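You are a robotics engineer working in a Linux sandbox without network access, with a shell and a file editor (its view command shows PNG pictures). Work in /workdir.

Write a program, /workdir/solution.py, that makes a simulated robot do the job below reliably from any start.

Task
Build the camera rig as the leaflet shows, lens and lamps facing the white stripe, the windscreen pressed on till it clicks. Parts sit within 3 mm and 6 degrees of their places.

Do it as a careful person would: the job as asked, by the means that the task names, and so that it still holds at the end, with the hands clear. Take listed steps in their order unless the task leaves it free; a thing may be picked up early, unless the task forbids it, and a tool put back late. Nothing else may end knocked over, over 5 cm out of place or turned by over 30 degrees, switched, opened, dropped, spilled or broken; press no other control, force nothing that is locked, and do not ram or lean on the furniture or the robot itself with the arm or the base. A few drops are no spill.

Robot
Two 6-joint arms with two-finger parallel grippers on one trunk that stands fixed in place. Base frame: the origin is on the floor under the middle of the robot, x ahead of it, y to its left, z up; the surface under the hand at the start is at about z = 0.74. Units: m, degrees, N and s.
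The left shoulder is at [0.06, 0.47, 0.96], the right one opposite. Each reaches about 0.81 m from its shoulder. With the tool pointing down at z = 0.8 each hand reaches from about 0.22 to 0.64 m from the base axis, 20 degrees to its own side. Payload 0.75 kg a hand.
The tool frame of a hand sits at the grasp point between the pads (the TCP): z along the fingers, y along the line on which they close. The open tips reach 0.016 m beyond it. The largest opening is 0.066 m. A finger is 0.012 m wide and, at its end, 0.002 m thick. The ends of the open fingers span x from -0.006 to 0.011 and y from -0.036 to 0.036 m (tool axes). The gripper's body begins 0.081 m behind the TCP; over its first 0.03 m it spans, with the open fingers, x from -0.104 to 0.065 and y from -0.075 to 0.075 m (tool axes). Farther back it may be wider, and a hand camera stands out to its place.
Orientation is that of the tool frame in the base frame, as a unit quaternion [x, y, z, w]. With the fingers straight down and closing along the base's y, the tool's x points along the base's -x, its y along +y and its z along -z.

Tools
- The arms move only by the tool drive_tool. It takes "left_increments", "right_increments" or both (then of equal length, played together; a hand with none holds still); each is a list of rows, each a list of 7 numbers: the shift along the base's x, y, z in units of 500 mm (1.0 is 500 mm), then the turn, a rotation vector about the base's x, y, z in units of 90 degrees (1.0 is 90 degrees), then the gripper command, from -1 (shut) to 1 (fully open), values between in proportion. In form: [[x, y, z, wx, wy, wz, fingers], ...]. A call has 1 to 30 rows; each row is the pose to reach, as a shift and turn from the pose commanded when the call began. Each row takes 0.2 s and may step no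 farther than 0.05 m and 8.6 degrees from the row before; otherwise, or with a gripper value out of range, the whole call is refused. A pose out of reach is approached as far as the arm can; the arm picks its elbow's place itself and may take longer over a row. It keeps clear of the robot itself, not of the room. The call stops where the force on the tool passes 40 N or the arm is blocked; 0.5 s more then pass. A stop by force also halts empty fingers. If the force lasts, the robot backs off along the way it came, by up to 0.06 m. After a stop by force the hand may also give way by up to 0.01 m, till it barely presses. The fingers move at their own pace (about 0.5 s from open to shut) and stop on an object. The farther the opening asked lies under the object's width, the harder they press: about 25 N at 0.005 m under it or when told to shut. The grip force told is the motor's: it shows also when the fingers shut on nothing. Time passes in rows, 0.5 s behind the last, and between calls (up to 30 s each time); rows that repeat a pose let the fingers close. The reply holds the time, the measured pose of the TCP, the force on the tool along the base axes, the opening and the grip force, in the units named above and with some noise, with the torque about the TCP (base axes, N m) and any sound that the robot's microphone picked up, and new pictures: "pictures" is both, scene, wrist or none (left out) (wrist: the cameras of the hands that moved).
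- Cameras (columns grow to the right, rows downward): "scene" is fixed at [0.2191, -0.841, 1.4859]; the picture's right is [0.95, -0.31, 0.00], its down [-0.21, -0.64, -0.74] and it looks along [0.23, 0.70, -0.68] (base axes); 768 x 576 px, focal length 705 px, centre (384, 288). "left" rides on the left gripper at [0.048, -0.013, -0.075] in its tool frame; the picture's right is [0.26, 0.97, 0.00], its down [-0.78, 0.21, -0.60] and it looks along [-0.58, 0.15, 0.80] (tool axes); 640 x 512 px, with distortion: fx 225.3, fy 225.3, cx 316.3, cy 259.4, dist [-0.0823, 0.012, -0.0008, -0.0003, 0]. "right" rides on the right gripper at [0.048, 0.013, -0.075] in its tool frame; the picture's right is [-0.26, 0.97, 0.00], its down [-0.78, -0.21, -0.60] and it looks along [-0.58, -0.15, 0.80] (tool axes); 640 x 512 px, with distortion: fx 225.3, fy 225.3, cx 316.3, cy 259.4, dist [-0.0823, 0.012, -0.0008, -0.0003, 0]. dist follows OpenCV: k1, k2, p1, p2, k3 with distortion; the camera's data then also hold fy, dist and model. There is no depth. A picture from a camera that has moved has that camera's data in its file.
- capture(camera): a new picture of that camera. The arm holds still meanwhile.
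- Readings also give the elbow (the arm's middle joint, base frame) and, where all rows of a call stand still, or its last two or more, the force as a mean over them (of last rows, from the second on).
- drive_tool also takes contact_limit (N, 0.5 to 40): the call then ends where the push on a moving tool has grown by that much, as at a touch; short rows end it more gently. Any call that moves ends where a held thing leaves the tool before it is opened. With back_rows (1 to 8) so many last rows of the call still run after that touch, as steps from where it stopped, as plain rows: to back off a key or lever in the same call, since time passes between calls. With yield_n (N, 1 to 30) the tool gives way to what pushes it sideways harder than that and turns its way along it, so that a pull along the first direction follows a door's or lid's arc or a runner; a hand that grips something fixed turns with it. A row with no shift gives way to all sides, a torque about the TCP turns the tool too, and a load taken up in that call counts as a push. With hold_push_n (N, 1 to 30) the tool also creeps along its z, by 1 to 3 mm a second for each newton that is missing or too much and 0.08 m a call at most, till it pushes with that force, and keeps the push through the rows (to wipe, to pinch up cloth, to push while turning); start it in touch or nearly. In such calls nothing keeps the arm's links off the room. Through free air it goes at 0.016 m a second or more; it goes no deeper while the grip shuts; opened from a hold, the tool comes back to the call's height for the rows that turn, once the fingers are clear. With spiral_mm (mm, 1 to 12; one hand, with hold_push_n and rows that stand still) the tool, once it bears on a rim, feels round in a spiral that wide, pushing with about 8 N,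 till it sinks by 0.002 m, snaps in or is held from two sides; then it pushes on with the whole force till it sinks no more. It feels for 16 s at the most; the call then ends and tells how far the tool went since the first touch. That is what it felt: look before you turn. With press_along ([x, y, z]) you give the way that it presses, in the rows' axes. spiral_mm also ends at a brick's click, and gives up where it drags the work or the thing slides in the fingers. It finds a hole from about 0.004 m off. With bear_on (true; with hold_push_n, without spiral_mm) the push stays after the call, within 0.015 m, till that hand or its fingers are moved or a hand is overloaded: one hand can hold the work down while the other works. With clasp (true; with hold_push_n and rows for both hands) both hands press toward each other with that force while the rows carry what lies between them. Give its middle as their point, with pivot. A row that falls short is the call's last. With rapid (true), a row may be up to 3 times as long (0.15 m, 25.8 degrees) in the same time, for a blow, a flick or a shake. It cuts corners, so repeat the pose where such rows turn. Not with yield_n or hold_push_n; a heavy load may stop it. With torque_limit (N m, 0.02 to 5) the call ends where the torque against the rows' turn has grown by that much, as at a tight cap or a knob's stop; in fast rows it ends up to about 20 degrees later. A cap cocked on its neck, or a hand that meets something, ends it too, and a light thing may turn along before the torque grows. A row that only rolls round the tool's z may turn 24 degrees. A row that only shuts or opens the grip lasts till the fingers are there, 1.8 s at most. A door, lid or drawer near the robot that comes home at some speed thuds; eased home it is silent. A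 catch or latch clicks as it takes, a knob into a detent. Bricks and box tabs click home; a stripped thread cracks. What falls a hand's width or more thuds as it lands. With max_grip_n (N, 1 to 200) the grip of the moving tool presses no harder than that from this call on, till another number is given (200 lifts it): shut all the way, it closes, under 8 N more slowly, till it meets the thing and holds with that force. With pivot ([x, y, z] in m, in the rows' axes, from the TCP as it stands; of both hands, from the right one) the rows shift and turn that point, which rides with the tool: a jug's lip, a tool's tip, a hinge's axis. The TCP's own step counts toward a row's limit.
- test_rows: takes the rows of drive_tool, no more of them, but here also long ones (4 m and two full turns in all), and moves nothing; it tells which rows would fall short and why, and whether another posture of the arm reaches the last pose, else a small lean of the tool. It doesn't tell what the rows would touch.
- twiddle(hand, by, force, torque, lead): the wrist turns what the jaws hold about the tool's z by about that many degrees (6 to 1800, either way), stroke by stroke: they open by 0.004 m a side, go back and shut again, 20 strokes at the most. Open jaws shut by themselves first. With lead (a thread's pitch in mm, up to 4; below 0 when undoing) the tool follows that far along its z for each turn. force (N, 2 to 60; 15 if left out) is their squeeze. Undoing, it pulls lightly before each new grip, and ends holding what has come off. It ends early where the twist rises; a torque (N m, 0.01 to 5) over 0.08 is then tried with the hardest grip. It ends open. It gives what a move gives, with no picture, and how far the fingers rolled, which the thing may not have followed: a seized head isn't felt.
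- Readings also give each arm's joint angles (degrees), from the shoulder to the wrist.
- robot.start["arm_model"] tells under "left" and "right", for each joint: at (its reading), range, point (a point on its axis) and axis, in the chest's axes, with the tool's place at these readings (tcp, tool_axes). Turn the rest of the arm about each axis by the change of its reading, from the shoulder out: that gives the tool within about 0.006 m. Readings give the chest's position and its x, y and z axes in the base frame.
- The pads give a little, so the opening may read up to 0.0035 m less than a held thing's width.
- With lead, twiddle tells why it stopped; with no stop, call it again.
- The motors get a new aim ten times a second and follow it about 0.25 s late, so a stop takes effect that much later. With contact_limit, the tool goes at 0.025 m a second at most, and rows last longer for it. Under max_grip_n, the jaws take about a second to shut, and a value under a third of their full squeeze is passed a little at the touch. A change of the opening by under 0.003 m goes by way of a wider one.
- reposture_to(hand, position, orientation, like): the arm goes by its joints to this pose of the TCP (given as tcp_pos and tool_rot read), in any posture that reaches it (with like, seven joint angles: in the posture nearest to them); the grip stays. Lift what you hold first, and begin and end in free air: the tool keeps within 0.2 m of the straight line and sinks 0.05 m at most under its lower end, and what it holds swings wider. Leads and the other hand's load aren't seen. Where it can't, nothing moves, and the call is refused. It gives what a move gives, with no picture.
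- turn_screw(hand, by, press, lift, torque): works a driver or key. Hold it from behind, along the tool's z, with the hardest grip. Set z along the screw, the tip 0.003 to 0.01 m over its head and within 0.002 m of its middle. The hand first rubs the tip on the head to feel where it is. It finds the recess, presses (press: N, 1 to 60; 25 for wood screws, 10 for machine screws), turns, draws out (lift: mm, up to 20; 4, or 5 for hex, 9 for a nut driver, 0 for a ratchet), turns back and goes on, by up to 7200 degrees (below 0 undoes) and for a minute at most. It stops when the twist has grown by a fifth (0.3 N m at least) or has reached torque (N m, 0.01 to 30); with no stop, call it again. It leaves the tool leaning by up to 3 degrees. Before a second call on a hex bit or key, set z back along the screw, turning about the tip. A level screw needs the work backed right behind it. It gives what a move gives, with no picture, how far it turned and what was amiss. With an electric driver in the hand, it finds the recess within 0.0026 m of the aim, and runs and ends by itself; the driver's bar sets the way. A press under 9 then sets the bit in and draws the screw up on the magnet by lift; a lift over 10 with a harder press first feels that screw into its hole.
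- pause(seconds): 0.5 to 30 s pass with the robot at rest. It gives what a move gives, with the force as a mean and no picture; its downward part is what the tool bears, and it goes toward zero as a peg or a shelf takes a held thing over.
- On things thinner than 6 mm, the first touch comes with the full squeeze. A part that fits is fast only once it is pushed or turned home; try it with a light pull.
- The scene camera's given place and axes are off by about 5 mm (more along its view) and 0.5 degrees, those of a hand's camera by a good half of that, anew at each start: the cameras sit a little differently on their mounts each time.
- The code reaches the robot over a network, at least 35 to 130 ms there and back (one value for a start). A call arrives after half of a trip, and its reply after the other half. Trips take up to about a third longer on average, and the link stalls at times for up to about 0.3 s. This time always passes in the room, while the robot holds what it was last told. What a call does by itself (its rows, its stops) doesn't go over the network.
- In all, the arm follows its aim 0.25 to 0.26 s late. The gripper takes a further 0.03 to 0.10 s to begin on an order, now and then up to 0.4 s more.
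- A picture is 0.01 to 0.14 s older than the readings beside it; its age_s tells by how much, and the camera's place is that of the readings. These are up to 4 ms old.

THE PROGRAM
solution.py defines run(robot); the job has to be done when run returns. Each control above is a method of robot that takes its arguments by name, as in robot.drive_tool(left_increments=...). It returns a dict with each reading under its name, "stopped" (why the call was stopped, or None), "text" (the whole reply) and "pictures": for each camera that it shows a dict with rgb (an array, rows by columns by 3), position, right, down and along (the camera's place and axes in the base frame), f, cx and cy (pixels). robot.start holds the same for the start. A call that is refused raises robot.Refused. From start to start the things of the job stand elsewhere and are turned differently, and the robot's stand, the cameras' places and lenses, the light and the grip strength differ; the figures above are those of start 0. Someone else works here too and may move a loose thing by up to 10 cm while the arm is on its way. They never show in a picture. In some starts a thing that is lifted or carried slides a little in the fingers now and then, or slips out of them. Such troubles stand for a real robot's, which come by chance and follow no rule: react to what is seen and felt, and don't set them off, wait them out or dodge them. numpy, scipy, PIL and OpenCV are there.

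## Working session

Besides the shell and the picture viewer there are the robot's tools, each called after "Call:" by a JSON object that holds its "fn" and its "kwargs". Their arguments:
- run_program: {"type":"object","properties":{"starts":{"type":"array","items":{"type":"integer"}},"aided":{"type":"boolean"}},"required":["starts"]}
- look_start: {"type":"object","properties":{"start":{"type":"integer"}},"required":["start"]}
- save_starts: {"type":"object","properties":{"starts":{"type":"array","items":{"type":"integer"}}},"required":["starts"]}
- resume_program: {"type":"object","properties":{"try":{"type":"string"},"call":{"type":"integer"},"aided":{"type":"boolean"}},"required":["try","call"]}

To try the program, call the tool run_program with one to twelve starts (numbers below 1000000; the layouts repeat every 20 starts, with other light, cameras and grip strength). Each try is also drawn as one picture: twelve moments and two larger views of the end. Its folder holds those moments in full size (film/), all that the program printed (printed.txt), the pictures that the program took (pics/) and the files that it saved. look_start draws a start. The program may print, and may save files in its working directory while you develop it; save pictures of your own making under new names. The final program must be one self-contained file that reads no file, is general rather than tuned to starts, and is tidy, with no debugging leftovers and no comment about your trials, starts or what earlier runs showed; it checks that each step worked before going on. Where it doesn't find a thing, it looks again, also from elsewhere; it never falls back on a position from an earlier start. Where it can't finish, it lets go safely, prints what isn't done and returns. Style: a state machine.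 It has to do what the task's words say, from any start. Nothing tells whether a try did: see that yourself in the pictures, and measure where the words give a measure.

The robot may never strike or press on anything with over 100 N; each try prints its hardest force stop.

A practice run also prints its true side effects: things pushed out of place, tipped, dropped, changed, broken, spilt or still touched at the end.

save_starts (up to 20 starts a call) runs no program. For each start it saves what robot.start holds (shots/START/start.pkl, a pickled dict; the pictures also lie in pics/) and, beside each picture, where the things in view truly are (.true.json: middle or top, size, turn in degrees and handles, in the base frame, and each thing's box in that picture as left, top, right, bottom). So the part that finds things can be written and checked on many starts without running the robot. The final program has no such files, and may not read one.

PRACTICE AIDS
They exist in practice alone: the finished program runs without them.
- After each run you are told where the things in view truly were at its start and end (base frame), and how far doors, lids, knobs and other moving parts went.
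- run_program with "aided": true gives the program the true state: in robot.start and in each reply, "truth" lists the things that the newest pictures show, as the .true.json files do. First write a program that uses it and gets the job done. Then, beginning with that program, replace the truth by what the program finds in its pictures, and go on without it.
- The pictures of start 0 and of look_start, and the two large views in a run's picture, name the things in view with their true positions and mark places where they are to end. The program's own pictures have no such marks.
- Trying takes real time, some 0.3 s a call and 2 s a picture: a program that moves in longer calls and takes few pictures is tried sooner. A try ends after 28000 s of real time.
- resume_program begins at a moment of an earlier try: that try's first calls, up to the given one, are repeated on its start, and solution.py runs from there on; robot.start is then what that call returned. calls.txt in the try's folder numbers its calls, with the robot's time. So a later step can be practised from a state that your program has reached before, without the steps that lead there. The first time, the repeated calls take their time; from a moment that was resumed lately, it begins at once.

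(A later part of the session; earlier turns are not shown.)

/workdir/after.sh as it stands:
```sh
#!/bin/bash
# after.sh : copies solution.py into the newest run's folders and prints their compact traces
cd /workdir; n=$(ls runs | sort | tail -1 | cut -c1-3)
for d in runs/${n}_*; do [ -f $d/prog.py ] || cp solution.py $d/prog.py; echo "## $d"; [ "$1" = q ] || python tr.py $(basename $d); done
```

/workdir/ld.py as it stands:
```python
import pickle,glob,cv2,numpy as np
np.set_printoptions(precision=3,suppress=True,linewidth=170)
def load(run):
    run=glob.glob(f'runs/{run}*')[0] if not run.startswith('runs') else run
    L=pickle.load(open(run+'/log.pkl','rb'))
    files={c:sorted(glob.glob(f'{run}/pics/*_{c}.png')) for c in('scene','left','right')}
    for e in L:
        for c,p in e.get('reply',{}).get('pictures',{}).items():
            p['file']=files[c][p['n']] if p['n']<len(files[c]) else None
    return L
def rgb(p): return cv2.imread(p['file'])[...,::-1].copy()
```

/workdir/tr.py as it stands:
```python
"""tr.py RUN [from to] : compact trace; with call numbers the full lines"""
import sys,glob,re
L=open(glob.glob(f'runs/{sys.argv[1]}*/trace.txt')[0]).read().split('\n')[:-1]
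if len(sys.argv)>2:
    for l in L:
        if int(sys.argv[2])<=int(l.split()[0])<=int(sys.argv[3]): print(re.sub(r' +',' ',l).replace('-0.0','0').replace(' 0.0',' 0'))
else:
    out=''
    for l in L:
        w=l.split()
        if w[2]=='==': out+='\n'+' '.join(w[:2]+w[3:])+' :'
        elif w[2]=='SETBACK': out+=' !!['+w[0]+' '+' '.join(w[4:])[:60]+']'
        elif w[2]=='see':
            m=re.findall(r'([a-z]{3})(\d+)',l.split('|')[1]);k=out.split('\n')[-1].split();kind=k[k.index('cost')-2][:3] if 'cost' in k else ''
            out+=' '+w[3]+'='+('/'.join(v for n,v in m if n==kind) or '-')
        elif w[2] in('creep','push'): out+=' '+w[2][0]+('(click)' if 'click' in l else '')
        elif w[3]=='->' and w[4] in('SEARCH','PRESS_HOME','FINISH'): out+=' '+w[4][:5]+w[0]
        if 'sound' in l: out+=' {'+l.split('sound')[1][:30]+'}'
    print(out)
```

Call:
{"fn": "run_program", "kwargs": {"starts": [240,241,242,243,244,246,247,248,249,250,253,257], "aided": true}}

```text
start 240: the program ran to its end; ended at 984 s after 375 calls; force stops 0; side effects: none; picture: runs/023_start240/film.png
truly, at the start (base frame, m): rig base middle [0.538, -0.054, 0.751], turned -88.0 degrees; camera riser middle [0.362, 0.074, 0.758], turned 164.0 degrees; video camera middle [0.385, -0.115, 0.773], turned 69.0 degrees; blue battery middle [0.311, 0.216, 0.764], turned -81.0 degrees; memory drive middle [0.335, -0.299, 0.768], turned -80.0 degrees; microphone holder middle [0.683, -0.336, 0.757], turned -114.0 degrees; pencil microphone middle [0.605, 0.206, 0.772], turned -59.0 degrees; shutter remote middle [0.703, -0.166, 0.768], turned 91.0 degrees; lamp pole middle [0.445, 0.19, 0.788], turned -90.0 degrees; panel lamp middle [0.34, 0.4, 0.777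], turned 164.0 degrees; amber filter middle [0.444, 0.28, 0.781], turned -90.0 degrees; blue battery middle [0.645, 0.258, 0.764], turned 87.0 degrees; lamp pole middle [0.405, -0.294, 0.788], turned -80.0 degrees; panel lamp middle [0.486, -0.493, 0.777], turned -176.0 degrees; amber filter middle [0.422, -0.383, 0.781], turned -80.0 degrees; blue battery middle [0.528, -0.323, 0.764], turned -51.0 degrees
truly, at the end (base frame, m): rig base middle [0.538, -0.055, 0.751], turned -88.0 degrees; camera riser middle [0.538, -0.055, 0.772], turned 92.0 degrees; video camera middle [0.523, -0.056, 0.813], turned -88.0 degrees; blue battery middle [0.548, -0.189, 0.884], turned -88.0 degrees; memory drive middle [0.536, -0.015, 0.846], turned 91.0 degrees; microphone holder middle [0.537, -0.053, 0.853], turned -178.0 degrees; pencil microphone middle [0.537, -0.053, 0.885], turned 47.0 degrees; shutter remote middle [0.511, -0.141, 0.776], turned 92.0 degrees; lamp pole middle [0.534, 0.08, 0.788], turned -88.0 degrees; panel lamp middle [0.534, 0.08, 0.853], turned -87.0 degrees; amber filter middle [0.522, 0.079, 0.877], turned 93.0 degrees; blue battery middle [0.538, 0.08, 0.884], turned 93.0 degrees; lamp pole middle [0.543, -0.189, 0.788], turned -88.0 degrees; panel lamp middle [0.542, -0.189, 0.853], turned -88.0 degrees; amber filter middle [0.531, -0.189, 0.877], turned -88.0 degrees; blue battery middle [0.539, -0.092, 0.84], turned -87.0 degrees
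The rig is built.
clock 984 calls 375 real 2469 cpu 328 mem 303 {'riser': 2, 'holder': 3, 'microphone': 2, 'right lamp': 4, 'right battery': 1}

start 241: the program ran to its end; ended at 1245 s after 445 calls; force stops 2, the hardest at 43 N; side effects: none; picture: runs/023_start241/film.png
truly, at the start (base frame, m): rig base middle [0.529, -0.022, 0.751], turned 95.0 degrees; camera riser middle [0.299, 0.099, 0.758], turned -165.0 degrees; video camera middle [0.344, -0.01, 0.773], turned -94.0 degrees; blue battery middle [0.257, 0.438, 0.764], turned -39.0 degrees; memory drive middle [0.285, -0.154, 0.768], turned -91.0 degrees; microphone holder middle [0.373, 0.091, 0.757], turned -179.0 degrees; pencil microphone middle [0.428, 0.243, 0.772], turned 138.0 degrees; shutter remote middle [0.47, -0.409, 0.768], turned -15.0 degrees; lamp pole middle [0.395, 0.29, 0.788], turned -90.0 degrees; panel lamp middle [0.609, 0.404, 0.777], turned -80.0 degrees; amber filter middle [0.394, 0.38, 0.781], turned -90.0 degrees; blue battery middle [0.511, 0.297, 0.764], turned -87.0 degrees; lamp pole middle [0.355, -0.163, 0.788], turned -91.0 degrees; panel lamp middle [0.641, -0.347, 0.777], turned 41.0 degrees; amber filter middle [0.355, -0.253, 0.781], turned -91.0 degrees; blue battery middle [0.535, -0.341, 0.764], turned -138.0 degrees
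truly, at the end (base frame, m): rig base middle [0.529, -0.022, 0.751], turned 95.0 degrees; camera riser middle [0.529, -0.022, 0.772], turned -85.0 degrees; video camera middle [0.545, -0.021, 0.813], turned 95.0 degrees; blue battery middle [0.526, 0.014, 0.84], turned 95.0 degrees; memory drive middle [0.533, -0.062, 0.846], turned -85.0 degrees; microphone holder middle [0.53, -0.025, 0.853], turned -175.0 degrees; pencil microphone middle [0.529, -0.026, 0.885], turned 35.0 degrees; shutter remote middle [0.552, 0.065, 0.776], turned 95.0 degrees; lamp pole middle [0.517, 0.112, 0.788], turned -85.0 degrees; panel lamp middle [0.517, 0.113, 0.853], turned 94.0 degrees; amber filter middle [0.528, 0.114, 0.877], turned 94.0 degrees; blue battery middle [0.628, 0.128, 0.756], turned 126.0 degrees; lamp pole middle [0.541, -0.156, 0.788], turned -175.0 degrees; panel lamp middle [0.541, -0.156, 0.853], turned 94.0 degrees; amber filter middle [0.552, -0.155, 0.877], turned -86.0 degrees; blue battery middle [0.536, -0.157, 0.884], turned -86.0 degrees
riser: stopped in row 19 (left hand): the held thing left the tool; th
camera battery: the part lies the other way round
right pole: the part has slid in the fingers
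right battery: no way to take the part
right battery: no way to take the part
right battery: no way to take the part
right battery: no way to take the part
right battery: no way to take the part
right battery: no way to take the part
right battery: no way to take the part
right battery: no way to take the part
GIVEN UP right battery
right filter: stopped in row 1 (left hand): the force on the tool pass
right filter: the part lies the other way round
right filter: the fingers missed the part
right filter: the fingers missed the part
right filter: the part lies the other way round
right filter: stopped in row 1 (left hand): the force on the tool pass
right filter: the part lies the other way round
right filter: the fingers missed the part
right filter: the fingers missed the part
right filter: the part lies the other way round
Not done: right battery
clock 1245 calls 445 real 2760 cpu 388 mem 303 {'riser': 2, 'remote': 1, 'camera': 1, 'camera battery': 3, 'right pole': 2, 'right battery': 16, 'right filter': 12}

start 242: the program ran to its end; ended at 1218 s after 406 calls; force stops 0; side effects: none; picture: runs/023_start242/film.png
truly, at the start (base frame, m): rig base middle [0.528, -0.049, 0.751], turned -88.0 degrees; camera riser middle [0.584, 0.226, 0.758], turned -116.0 degrees; video camera middle [0.346, -0.079, 0.773], turned 159.0 degrees; blue battery middle [0.367, 0.007, 0.764], turned 26.0 degrees; memory drive middle [0.345, -0.243, 0.768], turned -104.0 degrees; microphone holder middle [0.574, -0.4, 0.757], turned 26.0 degrees; pencil microphone middle [0.665, 0.148, 0.772], turned -84.0 degrees; shutter remote middle [0.581, -0.336, 0.768], turned -66.0 degrees; lamp pole middle [0.407, 0.137, 0.788], turned -85.0 degrees; panel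 lamp middle [0.52, 0.187, 0.777], turned -87.0 degrees; amber filter middle [0.397, 0.227, 0.781], turned -85.0 degrees; blue battery middle [0.346, 0.338, 0.764], turned 17.0 degrees; lamp pole middle [0.411, -0.268, 0.788], turned -104.0 degrees; panel lamp middle [0.704, -0.415, 0.777], turned -8.0 degrees; amber filter middle [0.39, -0.356, 0.781], turned -104.0 degrees; blue battery middle [0.665, -0.298, 0.764], turned -56.0 degrees
truly, at the end (base frame, m): rig base middle [0.528, -0.049, 0.751], turned -88.0 degrees; camera riser middle [0.528, -0.049, 0.772], turned 93.0 degrees; video camera middle [0.513, -0.05, 0.813], turned -86.0 degrees; blue battery middle [0.531, -0.085, 0.84], turned -86.0 degrees; memory drive middle [0.526, -0.009, 0.846], turned -86.0 degrees; microphone holder middle [0.528, -0.046, 0.853], turned -176.0 degrees; pencil microphone middle [0.528, -0.046, 0.885], turned -170.0 degrees; shutter remote middle [0.502, -0.135, 0.776], turned -88.0 degrees; lamp pole middle [0.533, -0.184, 0.788], turned 92.0 degrees; panel lamp middle [0.522, 0.086, 0.853], turned -88.0 degrees; amber filter middle [0.511, 0.085, 0.877], turned 92.0 degrees; blue battery middle [0.527, 0.087, 0.884], turned 92.0 degrees; lamp pole middle [0.522, 0.087, 0.788], turned 2.0 degrees; panel lamp middle [0.533, -0.183, 0.853], turned -88.0 degrees; amber filter middle [0.522, -0.184, 0.877], turned -88.0 degrees; blue battery middle [0.539, -0.184, 0.884], turned -88.0 degrees
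microphone: no way to take the part
microphone: no way to take the part
microphone: no way to take the part
microphone: no way to take the part
microphone: out of reach
The rig is built.
clock 1218 calls 406 real 2933 cpu 464 mem 325 {'riser': 1, 'microphone': 11, 'left pole': 3, 'right pole': 1, 'right lamp': 1, 'left filter': 2}

start 243: the program ran to its end; ended at 1447 s after 462 calls; force stops 0; side effects: none; picture: runs/023_start243/film.png
truly, at the start (base frame, m): rig base middle [0.445, -0.056, 0.751], turned -103.0 degrees; camera riser middle [0.269, -0.004, 0.758], turned 101.0 degrees; video camera middle [0.249, -0.167, 0.773], turned -65.0 degrees; blue battery middle [0.523, 0.27, 0.764], turned -136.0 degrees; memory drive middle [0.259, -0.282, 0.768], turned -91.0 degrees; microphone holder middle [0.398, -0.268, 0.757], turned -72.0 degrees; pencil microphone middle [0.535, 0.174, 0.772], turned 120.0 degrees; shutter remote middle [0.422, -0.406, 0.768], turned -26.0 degrees; lamp pole middle [0.313, 0.184, 0.788], turned -97.0 degrees; panel lamp middle [0.283, 0.419, 0.777], turned -11.0 degrees; amber filter middle [0.323, 0.274, 0.781], turned -97.0 degrees; blue battery middle [0.434, 0.272, 0.764], turned -150.0 degrees; lamp pole middle [0.329, -0.291, 0.788], turned -91.0 degrees; panel lamp middle [0.532, -0.312, 0.777], turned -144.0 degrees; amber filter middle [0.329, -0.381, 0.781], turned -91.0 degrees; blue battery middle [0.355, -0.488, 0.764], turned 15.0 degrees
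truly, at the end (base frame, m): rig base middle [0.445, -0.056, 0.751], turned -103.0 degrees; camera riser middle [0.445, -0.056, 0.772], turned 77.0 degrees; video camera middle [0.431, -0.052, 0.813], turned -103.0 degrees; blue battery middle [0.524, 0.228, 0.747], turned -131.0 degrees; memory drive middle [0.455, -0.016, 0.846], turned 77.0 degrees; microphone holder middle [0.446, -0.053, 0.853], turned -103.0 degrees; pencil microphone middle [0.446, -0.053, 0.885], turned 53.0 degrees; shutter remote middle [0.396, -0.132, 0.776], turned -103.0 degrees; lamp pole middle [0.475, 0.076, 0.788], turned -103.0 degrees; panel lamp middle [0.32, 0.061, 0.78], turned 38.0 degrees; amber filter middle [0.389, 0.146, 0.742], turned -41.0 degrees; blue battery middle [0.481, 0.074, 0.884], turned -103.0 degrees; lamp pole middle [0.414, -0.188, 0.788], turned -13.0 degrees; panel lamp middle [0.476, 0.075, 0.853], turned -103.0 degrees; amber filter middle [0.328, -0.381, 0.781], turned -91.0 degrees; blue battery middle [0.437, -0.09, 0.84], turned 77.0 degrees
left lamp: the part lies the other way round
right lamp: something nearby may have moved
GIVEN UP right lamp
Not done: right lamp, right battery, right filter
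clock 1447 calls 462 real 3589 cpu 706 mem 306 {'left lamp': 4, 'right lamp': 16, 'left battery': 2, 'left filter': 2}

start 244: the program ran to its end; ended at 1206 s after 443 calls; force stops 0; side effects: none; picture: runs/023_start244/film.png
truly, at the start (base frame, m): rig base middle [0.446, -0.052, 0.751], turned -93.0 degrees; camera riser middle [0.308, 0.082, 0.758], turned -11.0 degrees; video camera middle [0.289, -0.134, 0.773], turned -99.0 degrees; blue battery middle [0.271, -0.005, 0.764], turned -103.0 degrees; memory drive middle [0.352, -0.275, 0.768], turned -91.0 degrees; microphone holder middle [0.584, -0.146, 0.757], turned -112.0 degrees; pencil microphone middle [0.424, 0.457, 0.772], turned 62.0 degrees; shutter remote middle [0.514, -0.352, 0.768], turned 153.0 degrees; lamp pole middle [0.439, 0.218, 0.788], turned -92.0 degrees; panel lamp middle [0.584, 0.004, 0.777], turned -87.0 degrees; amber filter middle [0.441, 0.308, 0.781], turned -92.0 degrees; blue battery middle [0.522, 0.218, 0.764], turned -1.0 degrees; lamp pole middle [0.422, -0.285, 0.788], turned -91.0 degrees; panel lamp middle [0.703, -0.267, 0.777], turned 152.0 degrees; amber filter middle [0.421, -0.375, 0.781], turned -91.0 degrees; blue battery middle [0.287, -0.462, 0.764], turned 79.0 degrees
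truly, at the end (base frame, m): rig base middle [0.446, -0.052, 0.751], turned -93.0 degrees; camera riser middle [0.446, -0.053, 0.772], turned -93.0 degrees; video camera middle [0.431, -0.052, 0.813], turned -93.0 degrees; blue battery middle [0.444, -0.089, 0.84], turned -93.0 degrees; memory drive middle [0.447, -0.013, 0.846], turned 87.0 degrees; microphone holder middle [0.446, -0.05, 0.853], turned 87.0 degrees; pencil microphone middle [0.446, -0.05, 0.885], turned -84.0 degrees; shutter remote middle [0.411, -0.135, 0.776], turned 87.0 degrees; lamp pole middle [0.453, 0.083, 0.788], turned -93.0 degrees; panel lamp middle [0.453, 0.082, 0.853], turned -93.0 degrees; amber filter middle [0.442, 0.083, 0.877], turned -93.0 degrees; blue battery middle [0.458, 0.082, 0.884], turned -93.0 degrees; lamp pole middle [0.439, -0.187, 0.788], turned -93.0 degrees; panel lamp middle [0.439, -0.187, 0.853], turned -93.0 degrees; amber filter middle [0.428, -0.186, 0.877], turned 87.0 degrees; blue battery middle [0.444, -0.187, 0.884], turned 88.0 degrees
holder: the fingers missed the part
holder: the fingers missed the part
right filter: the part lies the other way round
right filter: the part lies the other way round
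The rig is built.
clock 1206 calls 443 real 2854 cpu 407 mem 310 {'riser': 2, 'holder': 5, 'microphone': 2, 'left lamp': 3, 'right battery': 2, 'right filter': 6}

start 246: the program ran to its end; ended at 769 s after 318 calls; force stops 0; side effects: none; picture: runs/023_start246/film.png
truly, at the start (base frame, m): rig base middle [0.506, 0.005, 0.751], turned -83.0 degrees; camera riser middle [0.341, 0.121, 0.758], turned 59.0 degrees; video camera middle [0.308, -0.045, 0.773], turned -159.0 degrees; blue battery middle [0.514, 0.449, 0.764], turned 176.0 degrees; memory drive middle [0.286, -0.209, 0.768], turned -97.0 degrees; microphone holder middle [0.237, -0.141, 0.757], turned 7.0 degrees; pencil microphone middle [0.254, 0.157, 0.772], turned -80.0 degrees; shutter remote middle [0.702, -0.293, 0.768], turned -142.0 degrees; lamp pole middle [0.395, 0.246, 0.788], turned -86.0 degrees; panel lamp middle [0.564, 0.288, 0.777], turned 162.0 degrees; amber filter middle [0.387, 0.335, 0.781], turned -86.0 degrees; blue battery middle [0.464, 0.334, 0.764], turned -28.0 degrees; lamp pole middle [0.355, -0.225, 0.788], turned -97.0 degrees; panel lamp middle [0.467, -0.282, 0.777], turned -5.0 degrees; amber filter middle [0.345, -0.314, 0.781], turned -97.0 degrees; green windscreen middle [0.718, -0.201, 0.76], turned -84.0 degrees
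truly, at the end (base frame, m): rig base middle [0.506, 0.005, 0.751], turned -83.0 degrees; camera riser middle [0.506, 0.005, 0.772], turned -83.0 degrees; video camera middle [0.492, 0.003, 0.813], turned -83.0 degrees; blue battery middle [0.495, 0.141, 0.884], turned 97.0 degrees; memory drive middle [0.502, 0.044, 0.846], turned 97.0 degrees; microphone holder middle [0.506, 0.008, 0.853], turned -83.0 degrees; pencil microphone middle [0.505, 0.007, 0.885], turned 41.0 degrees; shutter remote middle [0.486, -0.083, 0.776], turned -83.0 degrees; lamp pole middle [0.49, 0.14, 0.788], turned -83.0 degrees; panel lamp middle [0.49, 0.14, 0.853], turned -83.0 degrees; amber filter middle [0.479, 0.139, 0.877], turned -83.0 degrees; blue battery middle [0.527, -0.128, 0.884], turned -83.0 degrees; lamp pole middle [0.522, -0.129, 0.788], turned -83.0 degrees; panel lamp middle [0.522, -0.129, 0.853], turned -83.0 degrees; amber filter middle [0.511, -0.13, 0.877], turned -83.0 degrees; blue battery middle [0.512, -0.031, 0.84], turned -83.0 degrees
riser: the part has slid in the fingers
The rig is built.
clock 769 calls 318 real 2052 cpu 258 mem 292 {'riser': 1, 'right lamp': 2, 'right battery': 1}

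start 247: the program ran to its end; ended at 969 s after 338 calls; force stops 0; side effects: none; picture: runs/023_start247/film.png
truly, at the start (base frame, m): rig base middle [0.47, 0.05, 0.751], turned -90.0 degrees; camera riser middle [0.255, 0.04, 0.758], turned 101.0 degrees; video camera middle [0.341, 0.157, 0.773], turned -73.0 degrees; blue battery middle [0.572, 0.321, 0.764], turned 64.0 degrees; memory drive middle [0.264, -0.063, 0.768], turned -92.0 degrees; microphone holder middle [0.332, -0.272, 0.757], turned 123.0 degrees; pencil microphone middle [0.548, 0.265, 0.772], turned 24.0 degrees; shutter remote middle [0.538, -0.366, 0.768], turned 41.0 degrees; lamp pole middle [0.357, 0.314, 0.788], turned -82.0 degrees; panel lamp middle [0.622, 0.208, 0.777], turned 75.0 degrees; amber filter middle [0.343, 0.403, 0.781], turned -82.0 degrees; blue battery middle [0.523, 0.343, 0.764], turned -127.0 degrees; lamp pole middle [0.334, -0.074, 0.788], turned -92.0 degrees; panel lamp middle [0.599, 0.043, 0.777], turned -161.0 degrees; amber filter middle [0.332, -0.164, 0.781], turned -92.0 degrees; blue battery middle [0.373, -0.326, 0.764], turned -99.0 degrees
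truly, at the end (base frame, m): rig base middle [0.47, 0.05, 0.751], turned -90.0 degrees; camera riser middle [0.47, 0.05, 0.772], turned -90.0 degrees; video camera middle [0.455, 0.049, 0.813], turned -89.0 degrees; blue battery middle [0.475, 0.184, 0.884], turned 91.0 degrees; memory drive middle [0.469, 0.089, 0.846], turned -89.0 degrees; microphone holder middle [0.469, 0.052, 0.853], turned 91.0 degrees; pencil microphone middle [0.469, 0.052, 0.885], turned -14.0 degrees; shutter remote middle [0.44, -0.035, 0.776], turned 90.0 degrees; lamp pole middle [0.47, 0.185, 0.788], turned -90.0 degrees; panel lamp middle [0.47, 0.185, 0.853], turned -89.0 degrees; amber filter middle [0.458, 0.185, 0.877], turned -89.0 degrees; blue battery middle [0.471, 0.014, 0.84], turned 92.0 degrees; lamp pole middle [0.374, -0.018, 0.748], turned 170.0 degrees; panel lamp middle [0.472, -0.295, 0.777], turned -79.0 degrees; amber filter middle [0.331, -0.163, 0.781], turned -92.0 degrees; blue battery middle [0.373, -0.326, 0.764], turned -99.0 degrees
right pole: no way to take the part
right pole: the part isn't to be seen
right pole: no way to take the part
right pole: the part isn't to be seen
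GIVEN UP right pole
Not done: right pole, right lamp, right battery, right filter
clock 968 calls 338 real 2389 cpu 340 mem 305 {'riser': 2, 'right pole': 19}

start 248: the program ran to its end; ended at 960 s after 363 calls; force stops 0; side effects: none; picture: runs/023_start248/film.png
truly, at the start (base frame, m): rig base middle [0.47, 0.15, 0.751], turned -90.0 degrees; camera riser middle [0.309, 0.219, 0.758], turned -110.0 degrees; video camera middle [0.315, 0.064, 0.773], turned 30.0 degrees; blue battery middle [0.351, 0.326, 0.764], turned -67.0 degrees; memory drive middle [0.305, -0.114, 0.768], turned -103.0 degrees; microphone holder middle [0.425, -0.314, 0.757], turned -164.0 degrees; pencil microphone middle [0.508, 0.472, 0.772], turned -76.0 degrees; shutter remote middle [0.709, -0.199, 0.768], turned 154.0 degrees; lamp pole middle [0.374, 0.402, 0.788], turned -89.0 degrees; panel lamp middle [0.583, 0.413, 0.777], turned 26.0 degrees; amber filter middle [0.371, 0.492, 0.781], turned -89.0 degrees; blue battery middle [0.235, 0.308, 0.764], turned 106.0 degrees; lamp pole middle [0.371, -0.138, 0.788], turned -103.0 degrees; panel lamp middle [0.585, -0.007, 0.777], turned -178.0 degrees; amber filter middle [0.352, -0.226, 0.781], turned -103.0 degrees; blue battery middle [0.253, -0.04, 0.764], turned -54.0 degrees
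truly, at the end (base frame, m): rig base middle [0.47, 0.15, 0.751], turned -90.0 degrees; video camera middle [0.455, 0.15, 0.813], turned -90.0 degrees; blue battery middle [0.47, 0.114, 0.84], turned -90.0 degrees; memory drive middle [0.471, 0.19, 0.846], turned -91.0 degrees; microphone holder middle [0.471, 0.153, 0.853], turned -180.0 degrees; pencil microphone middle [0.471, 0.153, 0.885], turned -120.0 degrees; shutter remote middle [0.44, 0.065, 0.776], turned -90.0 degrees; lamp pole middle [0.47, 0.285, 0.788], turned 0.0 degrees; panel lamp middle [0.47, 0.285, 0.853], turned -90.0 degrees; amber filter middle [0.458, 0.285, 0.877], turned -90.0 degrees; blue battery middle [0.475, 0.015, 0.884], turned -91.0 degrees; lamp pole middle [0.47, 0.015, 0.788], turned 0.0 degrees; panel lamp middle [0.47, 0.015, 0.853], turned -91.0 degrees; amber filter middle [0.458, 0.015, 0.877], turned -91.0 degrees; blue battery middle [0.475, 0.285, 0.884], turned -90.0 degrees; green windscreen middle [0.471, 0.153, 0.913], turned 60.0 degrees
The rig is built.
clock 960 calls 363 real 2476 cpu 348 mem 309 {'riser': 3, 'remote': 2, 'holder': 1, 'right lamp': 2}

start 249: the program ran to its end; ended at 1866 s after 488 calls; force stops 0; side effects: none; picture: runs/023_start249/film.png
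truly, at the start (base frame, m): rig base middle [0.482, 0.005, 0.751], turned -90.0 degrees; camera riser middle [0.335, 0.195, 0.758], turned -97.0 degrees; video camera middle [0.28, -0.029, 0.773], turned -84.0 degrees; blue battery middle [0.249, 0.166, 0.764], turned -148.0 degrees; memory drive middle [0.339, -0.235, 0.768], turned -88.0 degrees; microphone holder middle [0.249, -0.42, 0.757], turned 4.0 degrees; pencil microphone middle [0.534, 0.361, 0.772], turned -29.0 degrees; shutter remote middle [0.257, -0.248, 0.768], turned -13.0 degrees; lamp pole middle [0.44, 0.294, 0.788], turned -89.0 degrees; panel lamp middle [0.555, 0.245, 0.777], turned -63.0 degrees; amber filter middle [0.438, 0.384, 0.781], turned -89.0 degrees; blue battery middle [0.4, 0.215, 0.764], turned -80.0 degrees; lamp pole middle [0.41, -0.241, 0.788], turned -88.0 degrees; panel lamp middle [0.553, -0.322, 0.777], turned 82.0 degrees; amber filter middle [0.414, -0.331, 0.781], turned -88.0 degrees; blue battery middle [0.381, -0.452, 0.764], turned 59.0 degrees
truly, at the end (base frame, m): rig base middle [0.482, 0.005, 0.751], turned -90.0 degrees; camera riser middle [0.478, 0.005, 0.776], turned -90.0 degrees; video camera middle [0.583, 0.016, 0.786], turned -94.0 degrees; blue battery middle [0.487, 0.139, 0.884], turned -89.0 degrees; memory drive middle [0.635, 0.054, 0.745], turned 86.0 degrees; microphone holder middle [0.249, -0.42, 0.757], turned 4.0 degrees; pencil microphone middle [0.534, 0.361, 0.772], turned -29.0 degrees; shutter remote middle [0.453, -0.08, 0.776], turned -90.0 degrees; lamp pole middle [0.482, 0.139, 0.788], turned -90.0 degrees; panel lamp middle [0.483, -0.13, 0.853], turned -89.0 degrees; amber filter middle [0.47, 0.14, 0.877], turned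 -89.0 degrees; blue battery middle [0.615, 0.118, 0.747], turned 180.0 degrees; lamp pole middle [0.483, -0.13, 0.788], turned -89.0 degrees; panel lamp middle [0.482, 0.139, 0.853], turned -89.0 degrees; amber filter middle [0.472, -0.131, 0.877], turned -89.0 degrees; blue battery middle [0.488, -0.13, 0.884], turned 91.0 degrees
camera: the part lies the other way round
SHIFT at camera battery
camera battery: the seat isn't where it was
camera battery: the part isn't to be seen
riser: the part isn't to be seen
riser: the part isn't to be seen
riser: the part isn't to be seen
GIVEN UP riser
left pole: the part has slid in the fingers
left lamp: the part has slipped out
left lamp: the part has slid in the fingers
right lamp: no clear way
left battery: stopped in row 11 (left hand): the held thing left the t
Not done: riser, camera, drive, camera battery, holder, microphone, wi
clock 1866 calls 488 real 4032 cpu 799 mem 298 {'riser': 20, 'remote': 4, 'camera': 2, 'drive': 2, 'camera battery': 9, 'left pole': 2, 'left lamp': 4, 'right lamp': 2, 'left battery': 2}

start 250: the program ran to its end; ended at 1260 s after 368 calls; force stops 0; side effects: none; picture: runs/023_start250/film.png
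truly, at the start (base frame, m): rig base middle [0.52, 0.1, 0.751], turned -90.0 degrees; camera riser middle [0.405, 0.171, 0.758], turned -130.0 degrees; video camera middle [0.383, -0.007, 0.773], turned -65.0 degrees; blue battery middle [0.603, 0.381, 0.764], turned -69.0 degrees; memory drive middle [0.416, -0.154, 0.768], turned -102.0 degrees; microphone holder middle [0.317, -0.256, 0.757], turned -65.0 degrees; pencil microphone middle [0.331, 0.093, 0.772], turned -104.0 degrees; shutter remote middle [0.633, -0.281, 0.768], turned -115.0 degrees; lamp pole middle [0.479, 0.379, 0.788], turned -87.0 degrees; panel lamp middle [0.659, 0.213, 0.777], turned -98.0 degrees; amber filter middle [0.472, 0.469, 0.781], turned -87.0 degrees; blue battery middle [0.388, 0.275, 0.764], turned 118.0 degrees; lamp pole middle [0.483, -0.177, 0.788], turned -102.0 degrees; panel lamp middle [0.587, -0.145, 0.777], turned 99.0 degrees; amber filter middle [0.465, -0.265, 0.781], turned -102.0 degrees; blue battery middle [0.298, -0.185, 0.764], turned 61.0 degrees
truly, at the end (base frame, m): rig base middle [0.52, 0.1, 0.751], turned -90.0 degrees; camera riser middle [0.52, 0.087, 0.784], turned -86.0 degrees; video camera middle [0.507, 0.055, 0.822], turned -84.0 degrees; blue battery middle [0.603, 0.381, 0.764], turned -69.0 degrees; memory drive middle [0.328, -0.02, 0.762], turned -141.0 degrees; microphone holder middle [0.317, -0.256, 0.757], turned -65.0 degrees; pencil microphone middle [0.331, 0.093, 0.772], turned -104.0 degrees; shutter remote middle [0.49, 0.015, 0.776], turned -89.0 degrees; lamp pole middle [0.52, 0.235, 0.788], turned -90.0 degrees; panel lamp middle [0.52, 0.235, 0.853], turned -90.0 degrees; amber filter middle [0.508, 0.235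, 0.877], turned -90.0 degrees; blue battery middle [0.525, 0.235, 0.884], turned 90.0 degrees; lamp pole middle [0.52, -0.035, 0.788], turned -90.0 degrees; panel lamp middle [0.52, -0.035, 0.853], turned -90.0 degrees; amber filter middle [0.508, -0.035, 0.877], turned -90.0 degrees; blue battery middle [0.524, -0.035, 0.884], turned -90.0 degrees
SHIFT at drive
drive: the part isn't to be seen
riser: the part isn't to be seen
riser: the part isn't to be seen
riser: the part isn't to be seen
GIVEN UP riser
remote: no way to take the part
Not done: riser, camera, drive, camera battery, holder, microphone, wi
clock 1260 calls 368 real 2937 cpu 512 mem 304 {'riser': 20, 'remote': 2, 'drive': 8, 'right lamp': 1, 'left filter': 2}

start 253: the program ran to its end; ended at 1209 s after 393 calls; force stops 0; side effects: cr mic is still touched; picture: runs/023_start253/film.png
truly, at the start (base frame, m): rig base middle [0.478, 0.038, 0.751], turned 87.0 degrees; camera riser middle [0.605, 0.292, 0.758], turned -54.0 degrees; video camera middle [0.291, 0.025, 0.773], turned -176.0 degrees; blue battery middle [0.244, 0.128, 0.764], turned -178.0 degrees; memory drive middle [0.384, -0.22, 0.768], turned -91.0 degrees; microphone holder middle [0.255, -0.097, 0.757], turned -141.0 degrees; pencil microphone middle [0.606, 0.119, 0.772], turned -117.0 degrees; shutter remote middle [0.524, -0.258, 0.768], turned -177.0 degrees; lamp pole middle [0.386, 0.345, 0.788], turned -72.0 degrees; panel lamp middle [0.464, 0.321, 0.777], turned 80.0 degrees; amber filter middle [0.357, 0.43, 0.781], turned -72.0 degrees; blue battery middle [0.357, 0.193, 0.764], turned 125.0 degrees; lamp pole middle [0.454, -0.23, 0.788], turned -91.0 degrees; panel lamp middle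 [0.592, -0.112, 0.777], turned -106.0 degrees; amber filter middle [0.453, -0.32, 0.781], turned -91.0 degrees; blue battery middle [0.515, -0.207, 0.764], turned 4.0 degrees
truly, at the end (base frame, m): rig base middle [0.478, 0.038, 0.751], turned 87.0 degrees; camera riser middle [0.478, 0.038, 0.772], turned -93.0 degrees; video camera middle [0.493, 0.037, 0.813], turned 86.0 degrees; blue battery middle [0.479, 0.173, 0.884], turned -94.0 degrees; memory drive middle [0.476, -0.002, 0.846], turned -94.0 degrees; microphone holder middle [0.478, 0.035, 0.853], turned 86.0 degrees; shutter remote middle [0.512, 0.121, 0.776], turned -93.0 degrees; lamp pole middle [0.484, 0.173, 0.788], turned -3.0 degrees; panel lamp middle [0.472, -0.097, 0.853], turned 86.0 degrees; amber filter middle [0.495, 0.172, 0.877], turned -94.0 degrees; blue battery middle [0.481, 0.074, 0.84], turned 86.0 degrees; lamp pole middle [0.472, -0.097, 0.788], turned -3.0 degrees; panel lamp middle [0.484, 0.173, 0.853], turned 86.0 degrees; amber filter middle [0.484, -0.098, 0.877], turned -94.0 degrees; blue battery middle [0.467, -0.097, 0.884], turned -94.0 degrees; green windscreen middle [0.584, -0.313, 0.76], turned 52.0 degrees
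microphone: the part lies the other way round
microphone: the part isn't to be seen
microphone: the part isn't to be seen
GIVEN UP microphone
Not done: microphone, windscreen
clock 1209 calls 393 real 2956 cpu 420 mem 297 {'remote': 2, 'drive': 3, 'holder': 2, 'microphone': 16, 'right lamp': 1}

start 257: the program ran to its end; ended at 1012 s after 387 calls; force stops 0; side effects: none; picture: runs/023_start257/film.png
truly, at the start (base frame, m): rig base middle [0.47, -0.05, 0.751], turned -90.0 degrees; camera riser middle [0.58, 0.223, 0.758], turned 143.0 degrees; video camera middle [0.337, -0.023, 0.773], turned -86.0 degrees; blue battery middle [0.275, 0.134, 0.764], turned 95.0 degrees; memory drive middle [0.345, -0.283, 0.768], turned -87.0 degrees; microphone holder middle [0.302, -0.206, 0.757], turned -52.0 degrees; pencil microphone middle [0.256, -0.006, 0.772], turned -177.0 degrees; shutter remote middle [0.576, -0.322, 0.768], turned 34.0 degrees; lamp pole middle [0.386, 0.225, 0.788], turned -105.0 degrees; panel lamp middle [0.605, -0.143, 0.777], turned 28.0 degrees; amber filter middle [0.407, 0.312, 0.781], turned -105.0 degrees; blue battery middle [0.241, 0.254, 0.764], turned -171.0 degrees; lamp pole middle [0.416, -0.288, 0.788], turned -87.0 degrees; panel lamp middle [0.308, -0.49, 0.777], turned -7.0 degrees; amber filter middle [0.421, -0.378, 0.781], turned -87.0 degrees; blue battery middle [0.544, -0.276, 0.764], turned 150.0 degrees
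truly, at the end (base frame, m): rig base middle [0.47, -0.05, 0.751], turned -90.0 degrees; camera riser middle [0.47, -0.05, 0.772], turned 90.0 degrees; video camera middle [0.455, -0.05, 0.813], turned -89.0 degrees; blue battery middle [0.475, 0.084, 0.884], turned 90.0 degrees; memory drive middle [0.47, -0.01, 0.846], turned 91.0 degrees; microphone holder middle [0.471, -0.047, 0.853], turned 91.0 degrees; pencil microphone middle [0.471, -0.047, 0.885], turned 129.0 degrees; shutter remote middle [0.44, -0.135, 0.776], turned 90.0 degrees; lamp pole middle [0.47, 0.085, 0.788], turned -180.0 degrees; panel lamp middle [0.47, -0.185, 0.853], turned -90.0 degrees; amber filter middle [0.459, 0.084, 0.877], turned 90.0 degrees; blue battery middle [0.475, -0.185, 0.884], turned 90.0 degrees; lamp pole middle [0.47, -0.185, 0.788], turned -90.0 degrees; panel lamp middle [0.47, 0.085, 0.853], turned -90.0 degrees; amber filter middle [0.459, -0.186, 0.877], turned -90.0 degrees; blue battery middle [0.471, -0.086, 0.84], turned 90.0 degrees
windscreen: something nearby may have moved
right pole: the part has slid in the fingers
The rig is built.
clock 1012 calls 387 real 2567 cpu 372 mem 293 {'camera battery': 3, 'microphone': 2, 'windscreen': 1, 'right pole': 2, 'left lamp': 1, 'right battery': 1, 'left filter': 3}
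```

```bash
cd /workdir && ./after.sh q >/dev/null; cp -r src src_023; for r in 241 243 247; do echo "## $r"; grep -E "SETBACK|==|ADD|DROP|search ->|set_down ->" runs/023_start$r/trace.txt | cut -c1-105 | awk '/DROP [a-z]/{p=1} p' | tail -n +1 > /tmp/t$r.txt; wc -l /tmp/t$r.txt; done; grep -n "DROP [a-z]" /tmp/t241.txt /tmp/t243.txt /tmp/t247.txt; sed -n '/DROP lamp/,$p' /tmp/t243.txt | head -70
```

```text
## 241
70 /tmp/t241.txt
## 243
51 /tmp/t243.txt
## 247
22 /tmp/t247.txt
/tmp/t241.txt:1:120 349 DROP battery 527.5 17.1 892.6 None
/tmp/t241.txt:13:228 621 DROP pole 520.4 113.9 830.1 None
/tmp/t241.txt:45:366 1063 DROP filter 508.0 153.0 1002.1 thud
/tmp/t243.txt:1:199 501 DROP lamp 480.1 85.4 894.2 None
/tmp/t243.txt:42:424 1332 DROP battery 527.7 142.4 936.8 None
/tmp/t243.txt:48:451 1413 DROP filter 466.0 79.5 950.7 None
/tmp/t247.txt:1:218 532 DROP pole 379.7 -72.3 856.0 None
199 501 DROP lamp 480.1 85.4 894.2 None
199 501 SETBACK carry DROP
203 513 ADD lamp 519.0 214.5 758.8 up 0.01
205 525 search -> CHOOSE
205 525 == left lamp lamp right cost 4.3 stop lean 0>0 w 36
218 567 set_down -> CHOOSE
218 567 == left lamp lamp left cost 0.3 seats lean 10>10 w 36
237 611 == right lamp lamp left cost 18.7 stop lean 40>50 w 56
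239 621 SETBACK approach something nearby may have moved
243 632 == right lamp lamp left cost 18.8 stop lean 40>50 w 56
256 676 set_down -> CHOOSE
257 680 == right lamp lamp right cost 6.0 stop lean 30>60 w 36
269 733 set_down -> CHOOSE
269 733 == right lamp lamp right cost 5.9 stop lean 30>60 w 36
280 773 set_down -> CHOOSE
280 773 == right lamp lamp right cost 5.9 stop lean 30>60 w 36
292 817 set_down -> CHOOSE
292 817 == right lamp lamp right cost 5.9 stop lean 30>60 w 36
303 860 set_down -> CHOOSE
303 860 == right lamp lamp right cost 5.9 stop lean 30>60 w 36
315 904 set_down -> CHOOSE
315 904 == right lamp lamp right cost 5.9 stop lean 30>60 w 36
326 946 set_down -> CHOOSE
326 946 == right lamp lamp right cost 6.0 stop lean 30>60 w 36
337 991 set_down -> CHOOSE
337 991 == right lamp lamp right cost 5.9 stop lean 30>60 w 36
349 1036 set_down -> CHOOSE
349 1036 == right lamp lamp right cost 5.9 stop lean 30>60 w 36
360 1080 set_down -> CHOOSE
360 1080 == right lamp lamp right cost 5.9 stop lean 30>60 w 36
371 1122 set_down -> CHOOSE
371 1122 == right lamp lamp right cost 5.9 stop lean 30>60 w 36
382 1166 set_down -> CHOOSE
382 1166 == right lamp lamp right cost 5.9 stop lean 30>60 w 36
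393 1214 set_down -> CHOOSE
393 1214 == right lamp lamp right cost 5.9 stop lean 30>60 w 36
405 1261 set_down -> CHOOSE
405 1261 == right lamp lamp right cost 5.9 stop lean 30>60 w 36
416 1309 set_down -> CHOOSE
416 1309 SETBACK x GIVEN UP right lamp right battery right filter
416 1309 == left battery battery left cost 1.5 seats lean 20>20 w 33
424 1332 DROP battery 527.7 142.4 936.8 None
424 1332 SETBACK carry DROP
428 1343 ADD battery 524.1 230.8 748.0 up -0.11
430 1353 search -> CHOOSE
430 1353 == left battery battery left cost 1.7 seats lean 20>20 w 33
445 1389 == left filter filter left cost 1.3 seats lean 12>10 w 30
451 1413 DROP filter 466.0 79.5 950.7 None
451 1413 SETBACK carry DROP
455 1424 ADD filter 466.3 79.8 876.9 up 1.00
457 1432 search -> CHOOSE
```

```bash
cd /workdir && export OMP_NUM_THREADS=1 OPENBLAS_NUM_THREADS=1 && nproc && free -g | head -2 && (for a in "243 305" "241 445" "247 300" "253 300"; do set -- $a; python rp.py 023_start$1 $2 > /tmp/rp_$1.log 2>&1 & done; wait); awk '$1>=256 && $1<=292' runs/023_start243/trace.txt | cut -c1-120; cat p5.py
```

```text
1
               total        used        free      shared  buff/cache   available
Mem:               3           0           3           0           0           3
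Still running in the background as job /tmp/bash_jobs.1000/c92aa5e17db1 (pid 12098).
```

```bash
cat /tmp/bash_jobs.1000/c92aa5e17db1/stdout | tail -n +4
```

```text
256 676   travel 5 tool -0.3 -0.5 -53.9 -0.2 0.5 -0.1 | F 3.2 -4.3 -3.6 w 64.3
256 676     see l43 tool 0.8 -0.3 -53.9 -0.2 -0.3 -0.0 | pol86 lam79
256 676 set_down -> CHOOSE
257 680   travel 14  | F 1.3 -0.4 1.6 w 64.3
257 680     see l44  | 
257 680 == right lamp lamp right cost 6.0 stop lean 30>60 w 36
258 689   travel 10 tool -45.3 532.0 -277.4 -2.6 21.5 -6.8 | F 2.6 0.7 1.3 w 64.3
259 693   travel 16 tool -3.1 -1.0 -53.2 -0.2 -0.3 -0.4 | F 0.0 1.2 2.5 w 50.5
259 693     see r73 tool -2.4 -0.8 -52.9 -0.3 -0.5 -0.2 | lam75
260 696   travel 8 tool -0.2 0.1 -14.0 0.1 -0.1 0.2 | F -0.6 -2.6 1.3 w 50.5
260 696     see r74 tool -0.7 -0.1 -13.8 0.1 -0.2 0.2 | lam75
261 698   creep 2 tool 0.5 1.1 0.5 0.2 -0.2 0.0 | F -1.4 -3.3 2.2 w 50.5
261 698 approach -> GRASP
262 700   grip 2 tool 0.4 1.7 0.9 -0.0 -0.1 -0.0 | F -1.3 -3.1 2.5 w 35.5
263 702   travel 6 inhand -0.4 -0.0 -0.8 0.0 0.1 0.0 | F 0.3 -0.3 -4.2 w 35.5
263 702     see r75 inhand -0.8 -0.2 -1.0 0.1 -0.3 0.3 | lam70
263 702 grasp -> CARRY
264 721   travel 8 inhand -0.0 0.0 0.0 0.0 0.0 0.0 | F -3.2 -5.0 0.6 w 35.5
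264 721     see r76 inhand 2.1 -0.0 4.4 -0.1 3.8 0.0 | lam73
264 721 carry -> SET_DOWN
265 728   slide 7 inhand 2.1 -0.0 4.4 -0.1 3.8 -0.0 | F -0.9 -3.0 1.9 w 35.5
266 729   push 1 inhand 2.1 -0.0 4.4 -0.1 3.8 -0.0 | F 1.0 2.3 0.9 w 35.5
267 730   push 1 inhand 2.1 -0.0 4.4 -0.1 3.8 -0.0 | F 1.6 0.8 -0.9 w 35.5
268 731   grip 2 tool 0.5 0.1 -1.6 0.1 -3.6 0.2 | F 1.1 0.3 -1.4 w 44.8
269 733   travel 5 tool 4.2 0.6 -57.9 -0.2 -4.0 -0.1 | F 1.1 4.3 -2.9 w 44.8
269 733     see r77 tool 4.9 0.2 -58.7 -0.4 -4.3 -0.1 | lam78
269 733 set_down -> CHOOSE
269 733 == right lamp lamp right cost 5.9 stop lean 30>60 w 36
270 741   travel 3 tool -1.1 0.4 -55.3 0.3 -0.0 0.2 | F -1.2 -4.4 0.2 w 50.5
270 741     see r78 tool -1.3 0.6 -55.3 0.2 -0.1 0.1 | lam80
271 744   travel 5 tool -0.4 0.1 -12.3 -0.2 0.0 -0.2 | F -1.7 -3.7 1.6 w 50.5
271 744     see r79 tool -0.5 -0.1 -12.1 -0.2 0.1 -0.1 | lam77
272 746   creep 2 tool 0.2 0.3 0.6 -0.2 0.1 -0.1 | F -2.3 -5.3 2.3 w 50.5
272 746 approach -> GRASP
273 747   grip 2 tool -0.8 0.7 1.1 -0.2 -0.2 -0.3 | F -1.4 -4.5 0.4 w 35.2
274 749   travel 6 inhand 0.9 0.0 -0.9 -0.0 0.2 -0.0 | F 0.9 0.3 -3.9 w 35.2
274 749     see r80 inhand 0.4 -0.2 -0.0 0.0 0.6 0.3 | lam74
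274 749 grasp -> CARRY
275 762   travel 3 inhand -0.0 0.0 0.0 0.0 0.0 0.0 | F -0.1 0.5 0.7 w 35.2
275 762     see r81 inhand -0.0 -0.1 -0.2 0.0 -0.3 0.1 | lam74
275 762 carry -> SET_DOWN
276 768   slide 7 inhand 0.0 -0.0 -0.1 0.0 -0.2 0.0 | F -0.8 -2.4 6.3 w 35.2
277 769   push 1 inhand 0.0 -0.0 -0.1 0.0 -0.2 0.0 | F 0.0 -1.0 1.1 w 35.2
278 770   push 1 inhand 0.0 -0.0 -0.1 0.0 -0.2 0.0 | F -1.5 -4.5 -0.9 w 35.2
279 771   grip 2 tool -0.1 0.4 -0.3 -0.1 0.2 0.1 | F 0.2 -2.9 0.2 w 44.5
280 773   travel 5 tool -1.5 2.7 -54.4 -0.1 -0.0 -0.1 | F 1.6 4.6 -2.0 w 44.5
280 773     see r82 tool -1.0 1.9 -55.1 -0.5 -0.4 -0.9 | bat35 lam80
280 773 set_down -> CHOOSE
280 773 == right lamp lamp right cost 5.9 stop lean 30>60 w 36
281 783   travel 3 tool 0.1 -0.2 -55.4 0.1 -0.2 -0.4 | F -2.1 -4.6 0.9 w 50.6
281 783     see r83 tool -0.1 -0.2 -55.3 -0.0 -0.3 -0.4 | bat38 lam80
282 786   travel 5 tool -0.5 0.2 -12.3 0.2 0.2 0.1 | F -1.7 -3.5 1.7 w 50.6
282 786     see r84 tool -0.5 0.0 -12.1 0.2 0.1 0.1 | lam80 rem39
283 788   creep 2 tool 0.1 -1.5 0.5 0.2 0.2 0.3 | F -1.9 -4.3 1.5 w 50.6
284 789   creep 1 tool -1.1 0.8 0.3 -0.4 -0.1 0.3 | F 0.0 -1.7 1.2 w 50.6
284 789 approach -> GRASP
285 790   grip 2 tool -1.4 1.5 0.7 -0.7 -0.1 -0.0 | F -0.9 -1.4 1.3 w 35.4
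286 792   travel 6 inhand 1.4 0.0 -0.6 -0.0 0.1 -0.0 | F 0.7 1.2 -4.5 w 35.4
286 792     see r85 inhand 1.4 -0.2 0.4 0.4 0.7 0.0 | lam74
286 792 grasp -> CARRY
287 807   travel 3 inhand -0.0 0.0 0.0 0.0 0.0 0.0 | F 0.2 1.2 0.5 w 35.4
287 807     see r86 inhand 0.0 -0.1 0.2 0.1 0.1 0.0 | lam75
287 807 carry -> SET_DOWN
288 813   slide 5 inhand -0.0 -0.0 0.1 -0.0 0.1 -0.0 | F -2.3 -4.9 7.3 w 35.4
289 814   push 1 inhand -0.0 -0.0 0.1 -0.0 0.1 -0.0 | F -0.6 -0.8 3.5 w 35.4
290 814   push 1 inhand -0.0 -0.0 0.1 -0.0 0.1 -0.0 | F 0.6 0.4 -0.4 w 35.4
291 816   grip 2 tool 0.0 0.6 -0.2 -0.2 0.0 -0.2 | F 0.0 2.6 -1.0 w 44.5
292 817   travel 5 tool 0.5 1.3 -54.4 0.0 -0.2 -0.0 | F 1.9 4.7 -2.1 w 44.5
292 817     see r87 tool 0.2 1.3 -54.6 0.0 0.0 -0.2 | lam79
292 817 set_down -> CHOOSE
292 817 == right lamp lamp right cost 5.9 stop lean 30>60 w 36
"""p5.py RUN pic stepname : chain of plans from a snapshot"""
from tv import *
import sys
def chain(W,built,st,p,N=5):
    P=Planner(W);L=Planner(W,margin=-.5*MM,grace=3*MM);seat=built[st.host].place()@st.seat;txt='';t=time.process_time()
    for n in range(N):
        for tag,f in (('',lambda:P.pick(p,seat,st)),('len:',lambda:L.pick(p,seat,st)),('shift:',lambda:P.shift(p)),('lshift:',lambda:L.shift(p))):
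            w=f()
            if w: break
        if not w: txt+='NONE';break
        txt+=tag+'%s%.0f-%.0f/%.0f w%.0f'%(w.hand[0].upper(),*(np.arccos(-(T@w.tool)[2,2])/DEG for T in(p.place(),w.target)),w.cost,w.width*1e3)
        if w.seats: break
        p.parent=None;p.T=w.target
        if 'shift' in tag: p.T=resting(p,TABLE_Z)
        txt+=' >%s%s '%(p.middle()[:2].round(2),p.T[2,:3].round(0))
    return txt+' %.0fs'%(time.process_time()-t)
if __name__=='__main__':
    d=snap(sys.argv[1],sys.argv[2]);W=d['world'];st=[s for s in STEPS if s.name==sys.argv[3]][0]
    for p in W.of_kind(st.kind):
        if p not in d['built'].values() and not(p.parent and getattr(p.parent,'kind','')==st.host.split()[-1]):
            print(p.middle().round(3),p.place()[2,:3].round(2),chain(W,d['built'],st,p))
```

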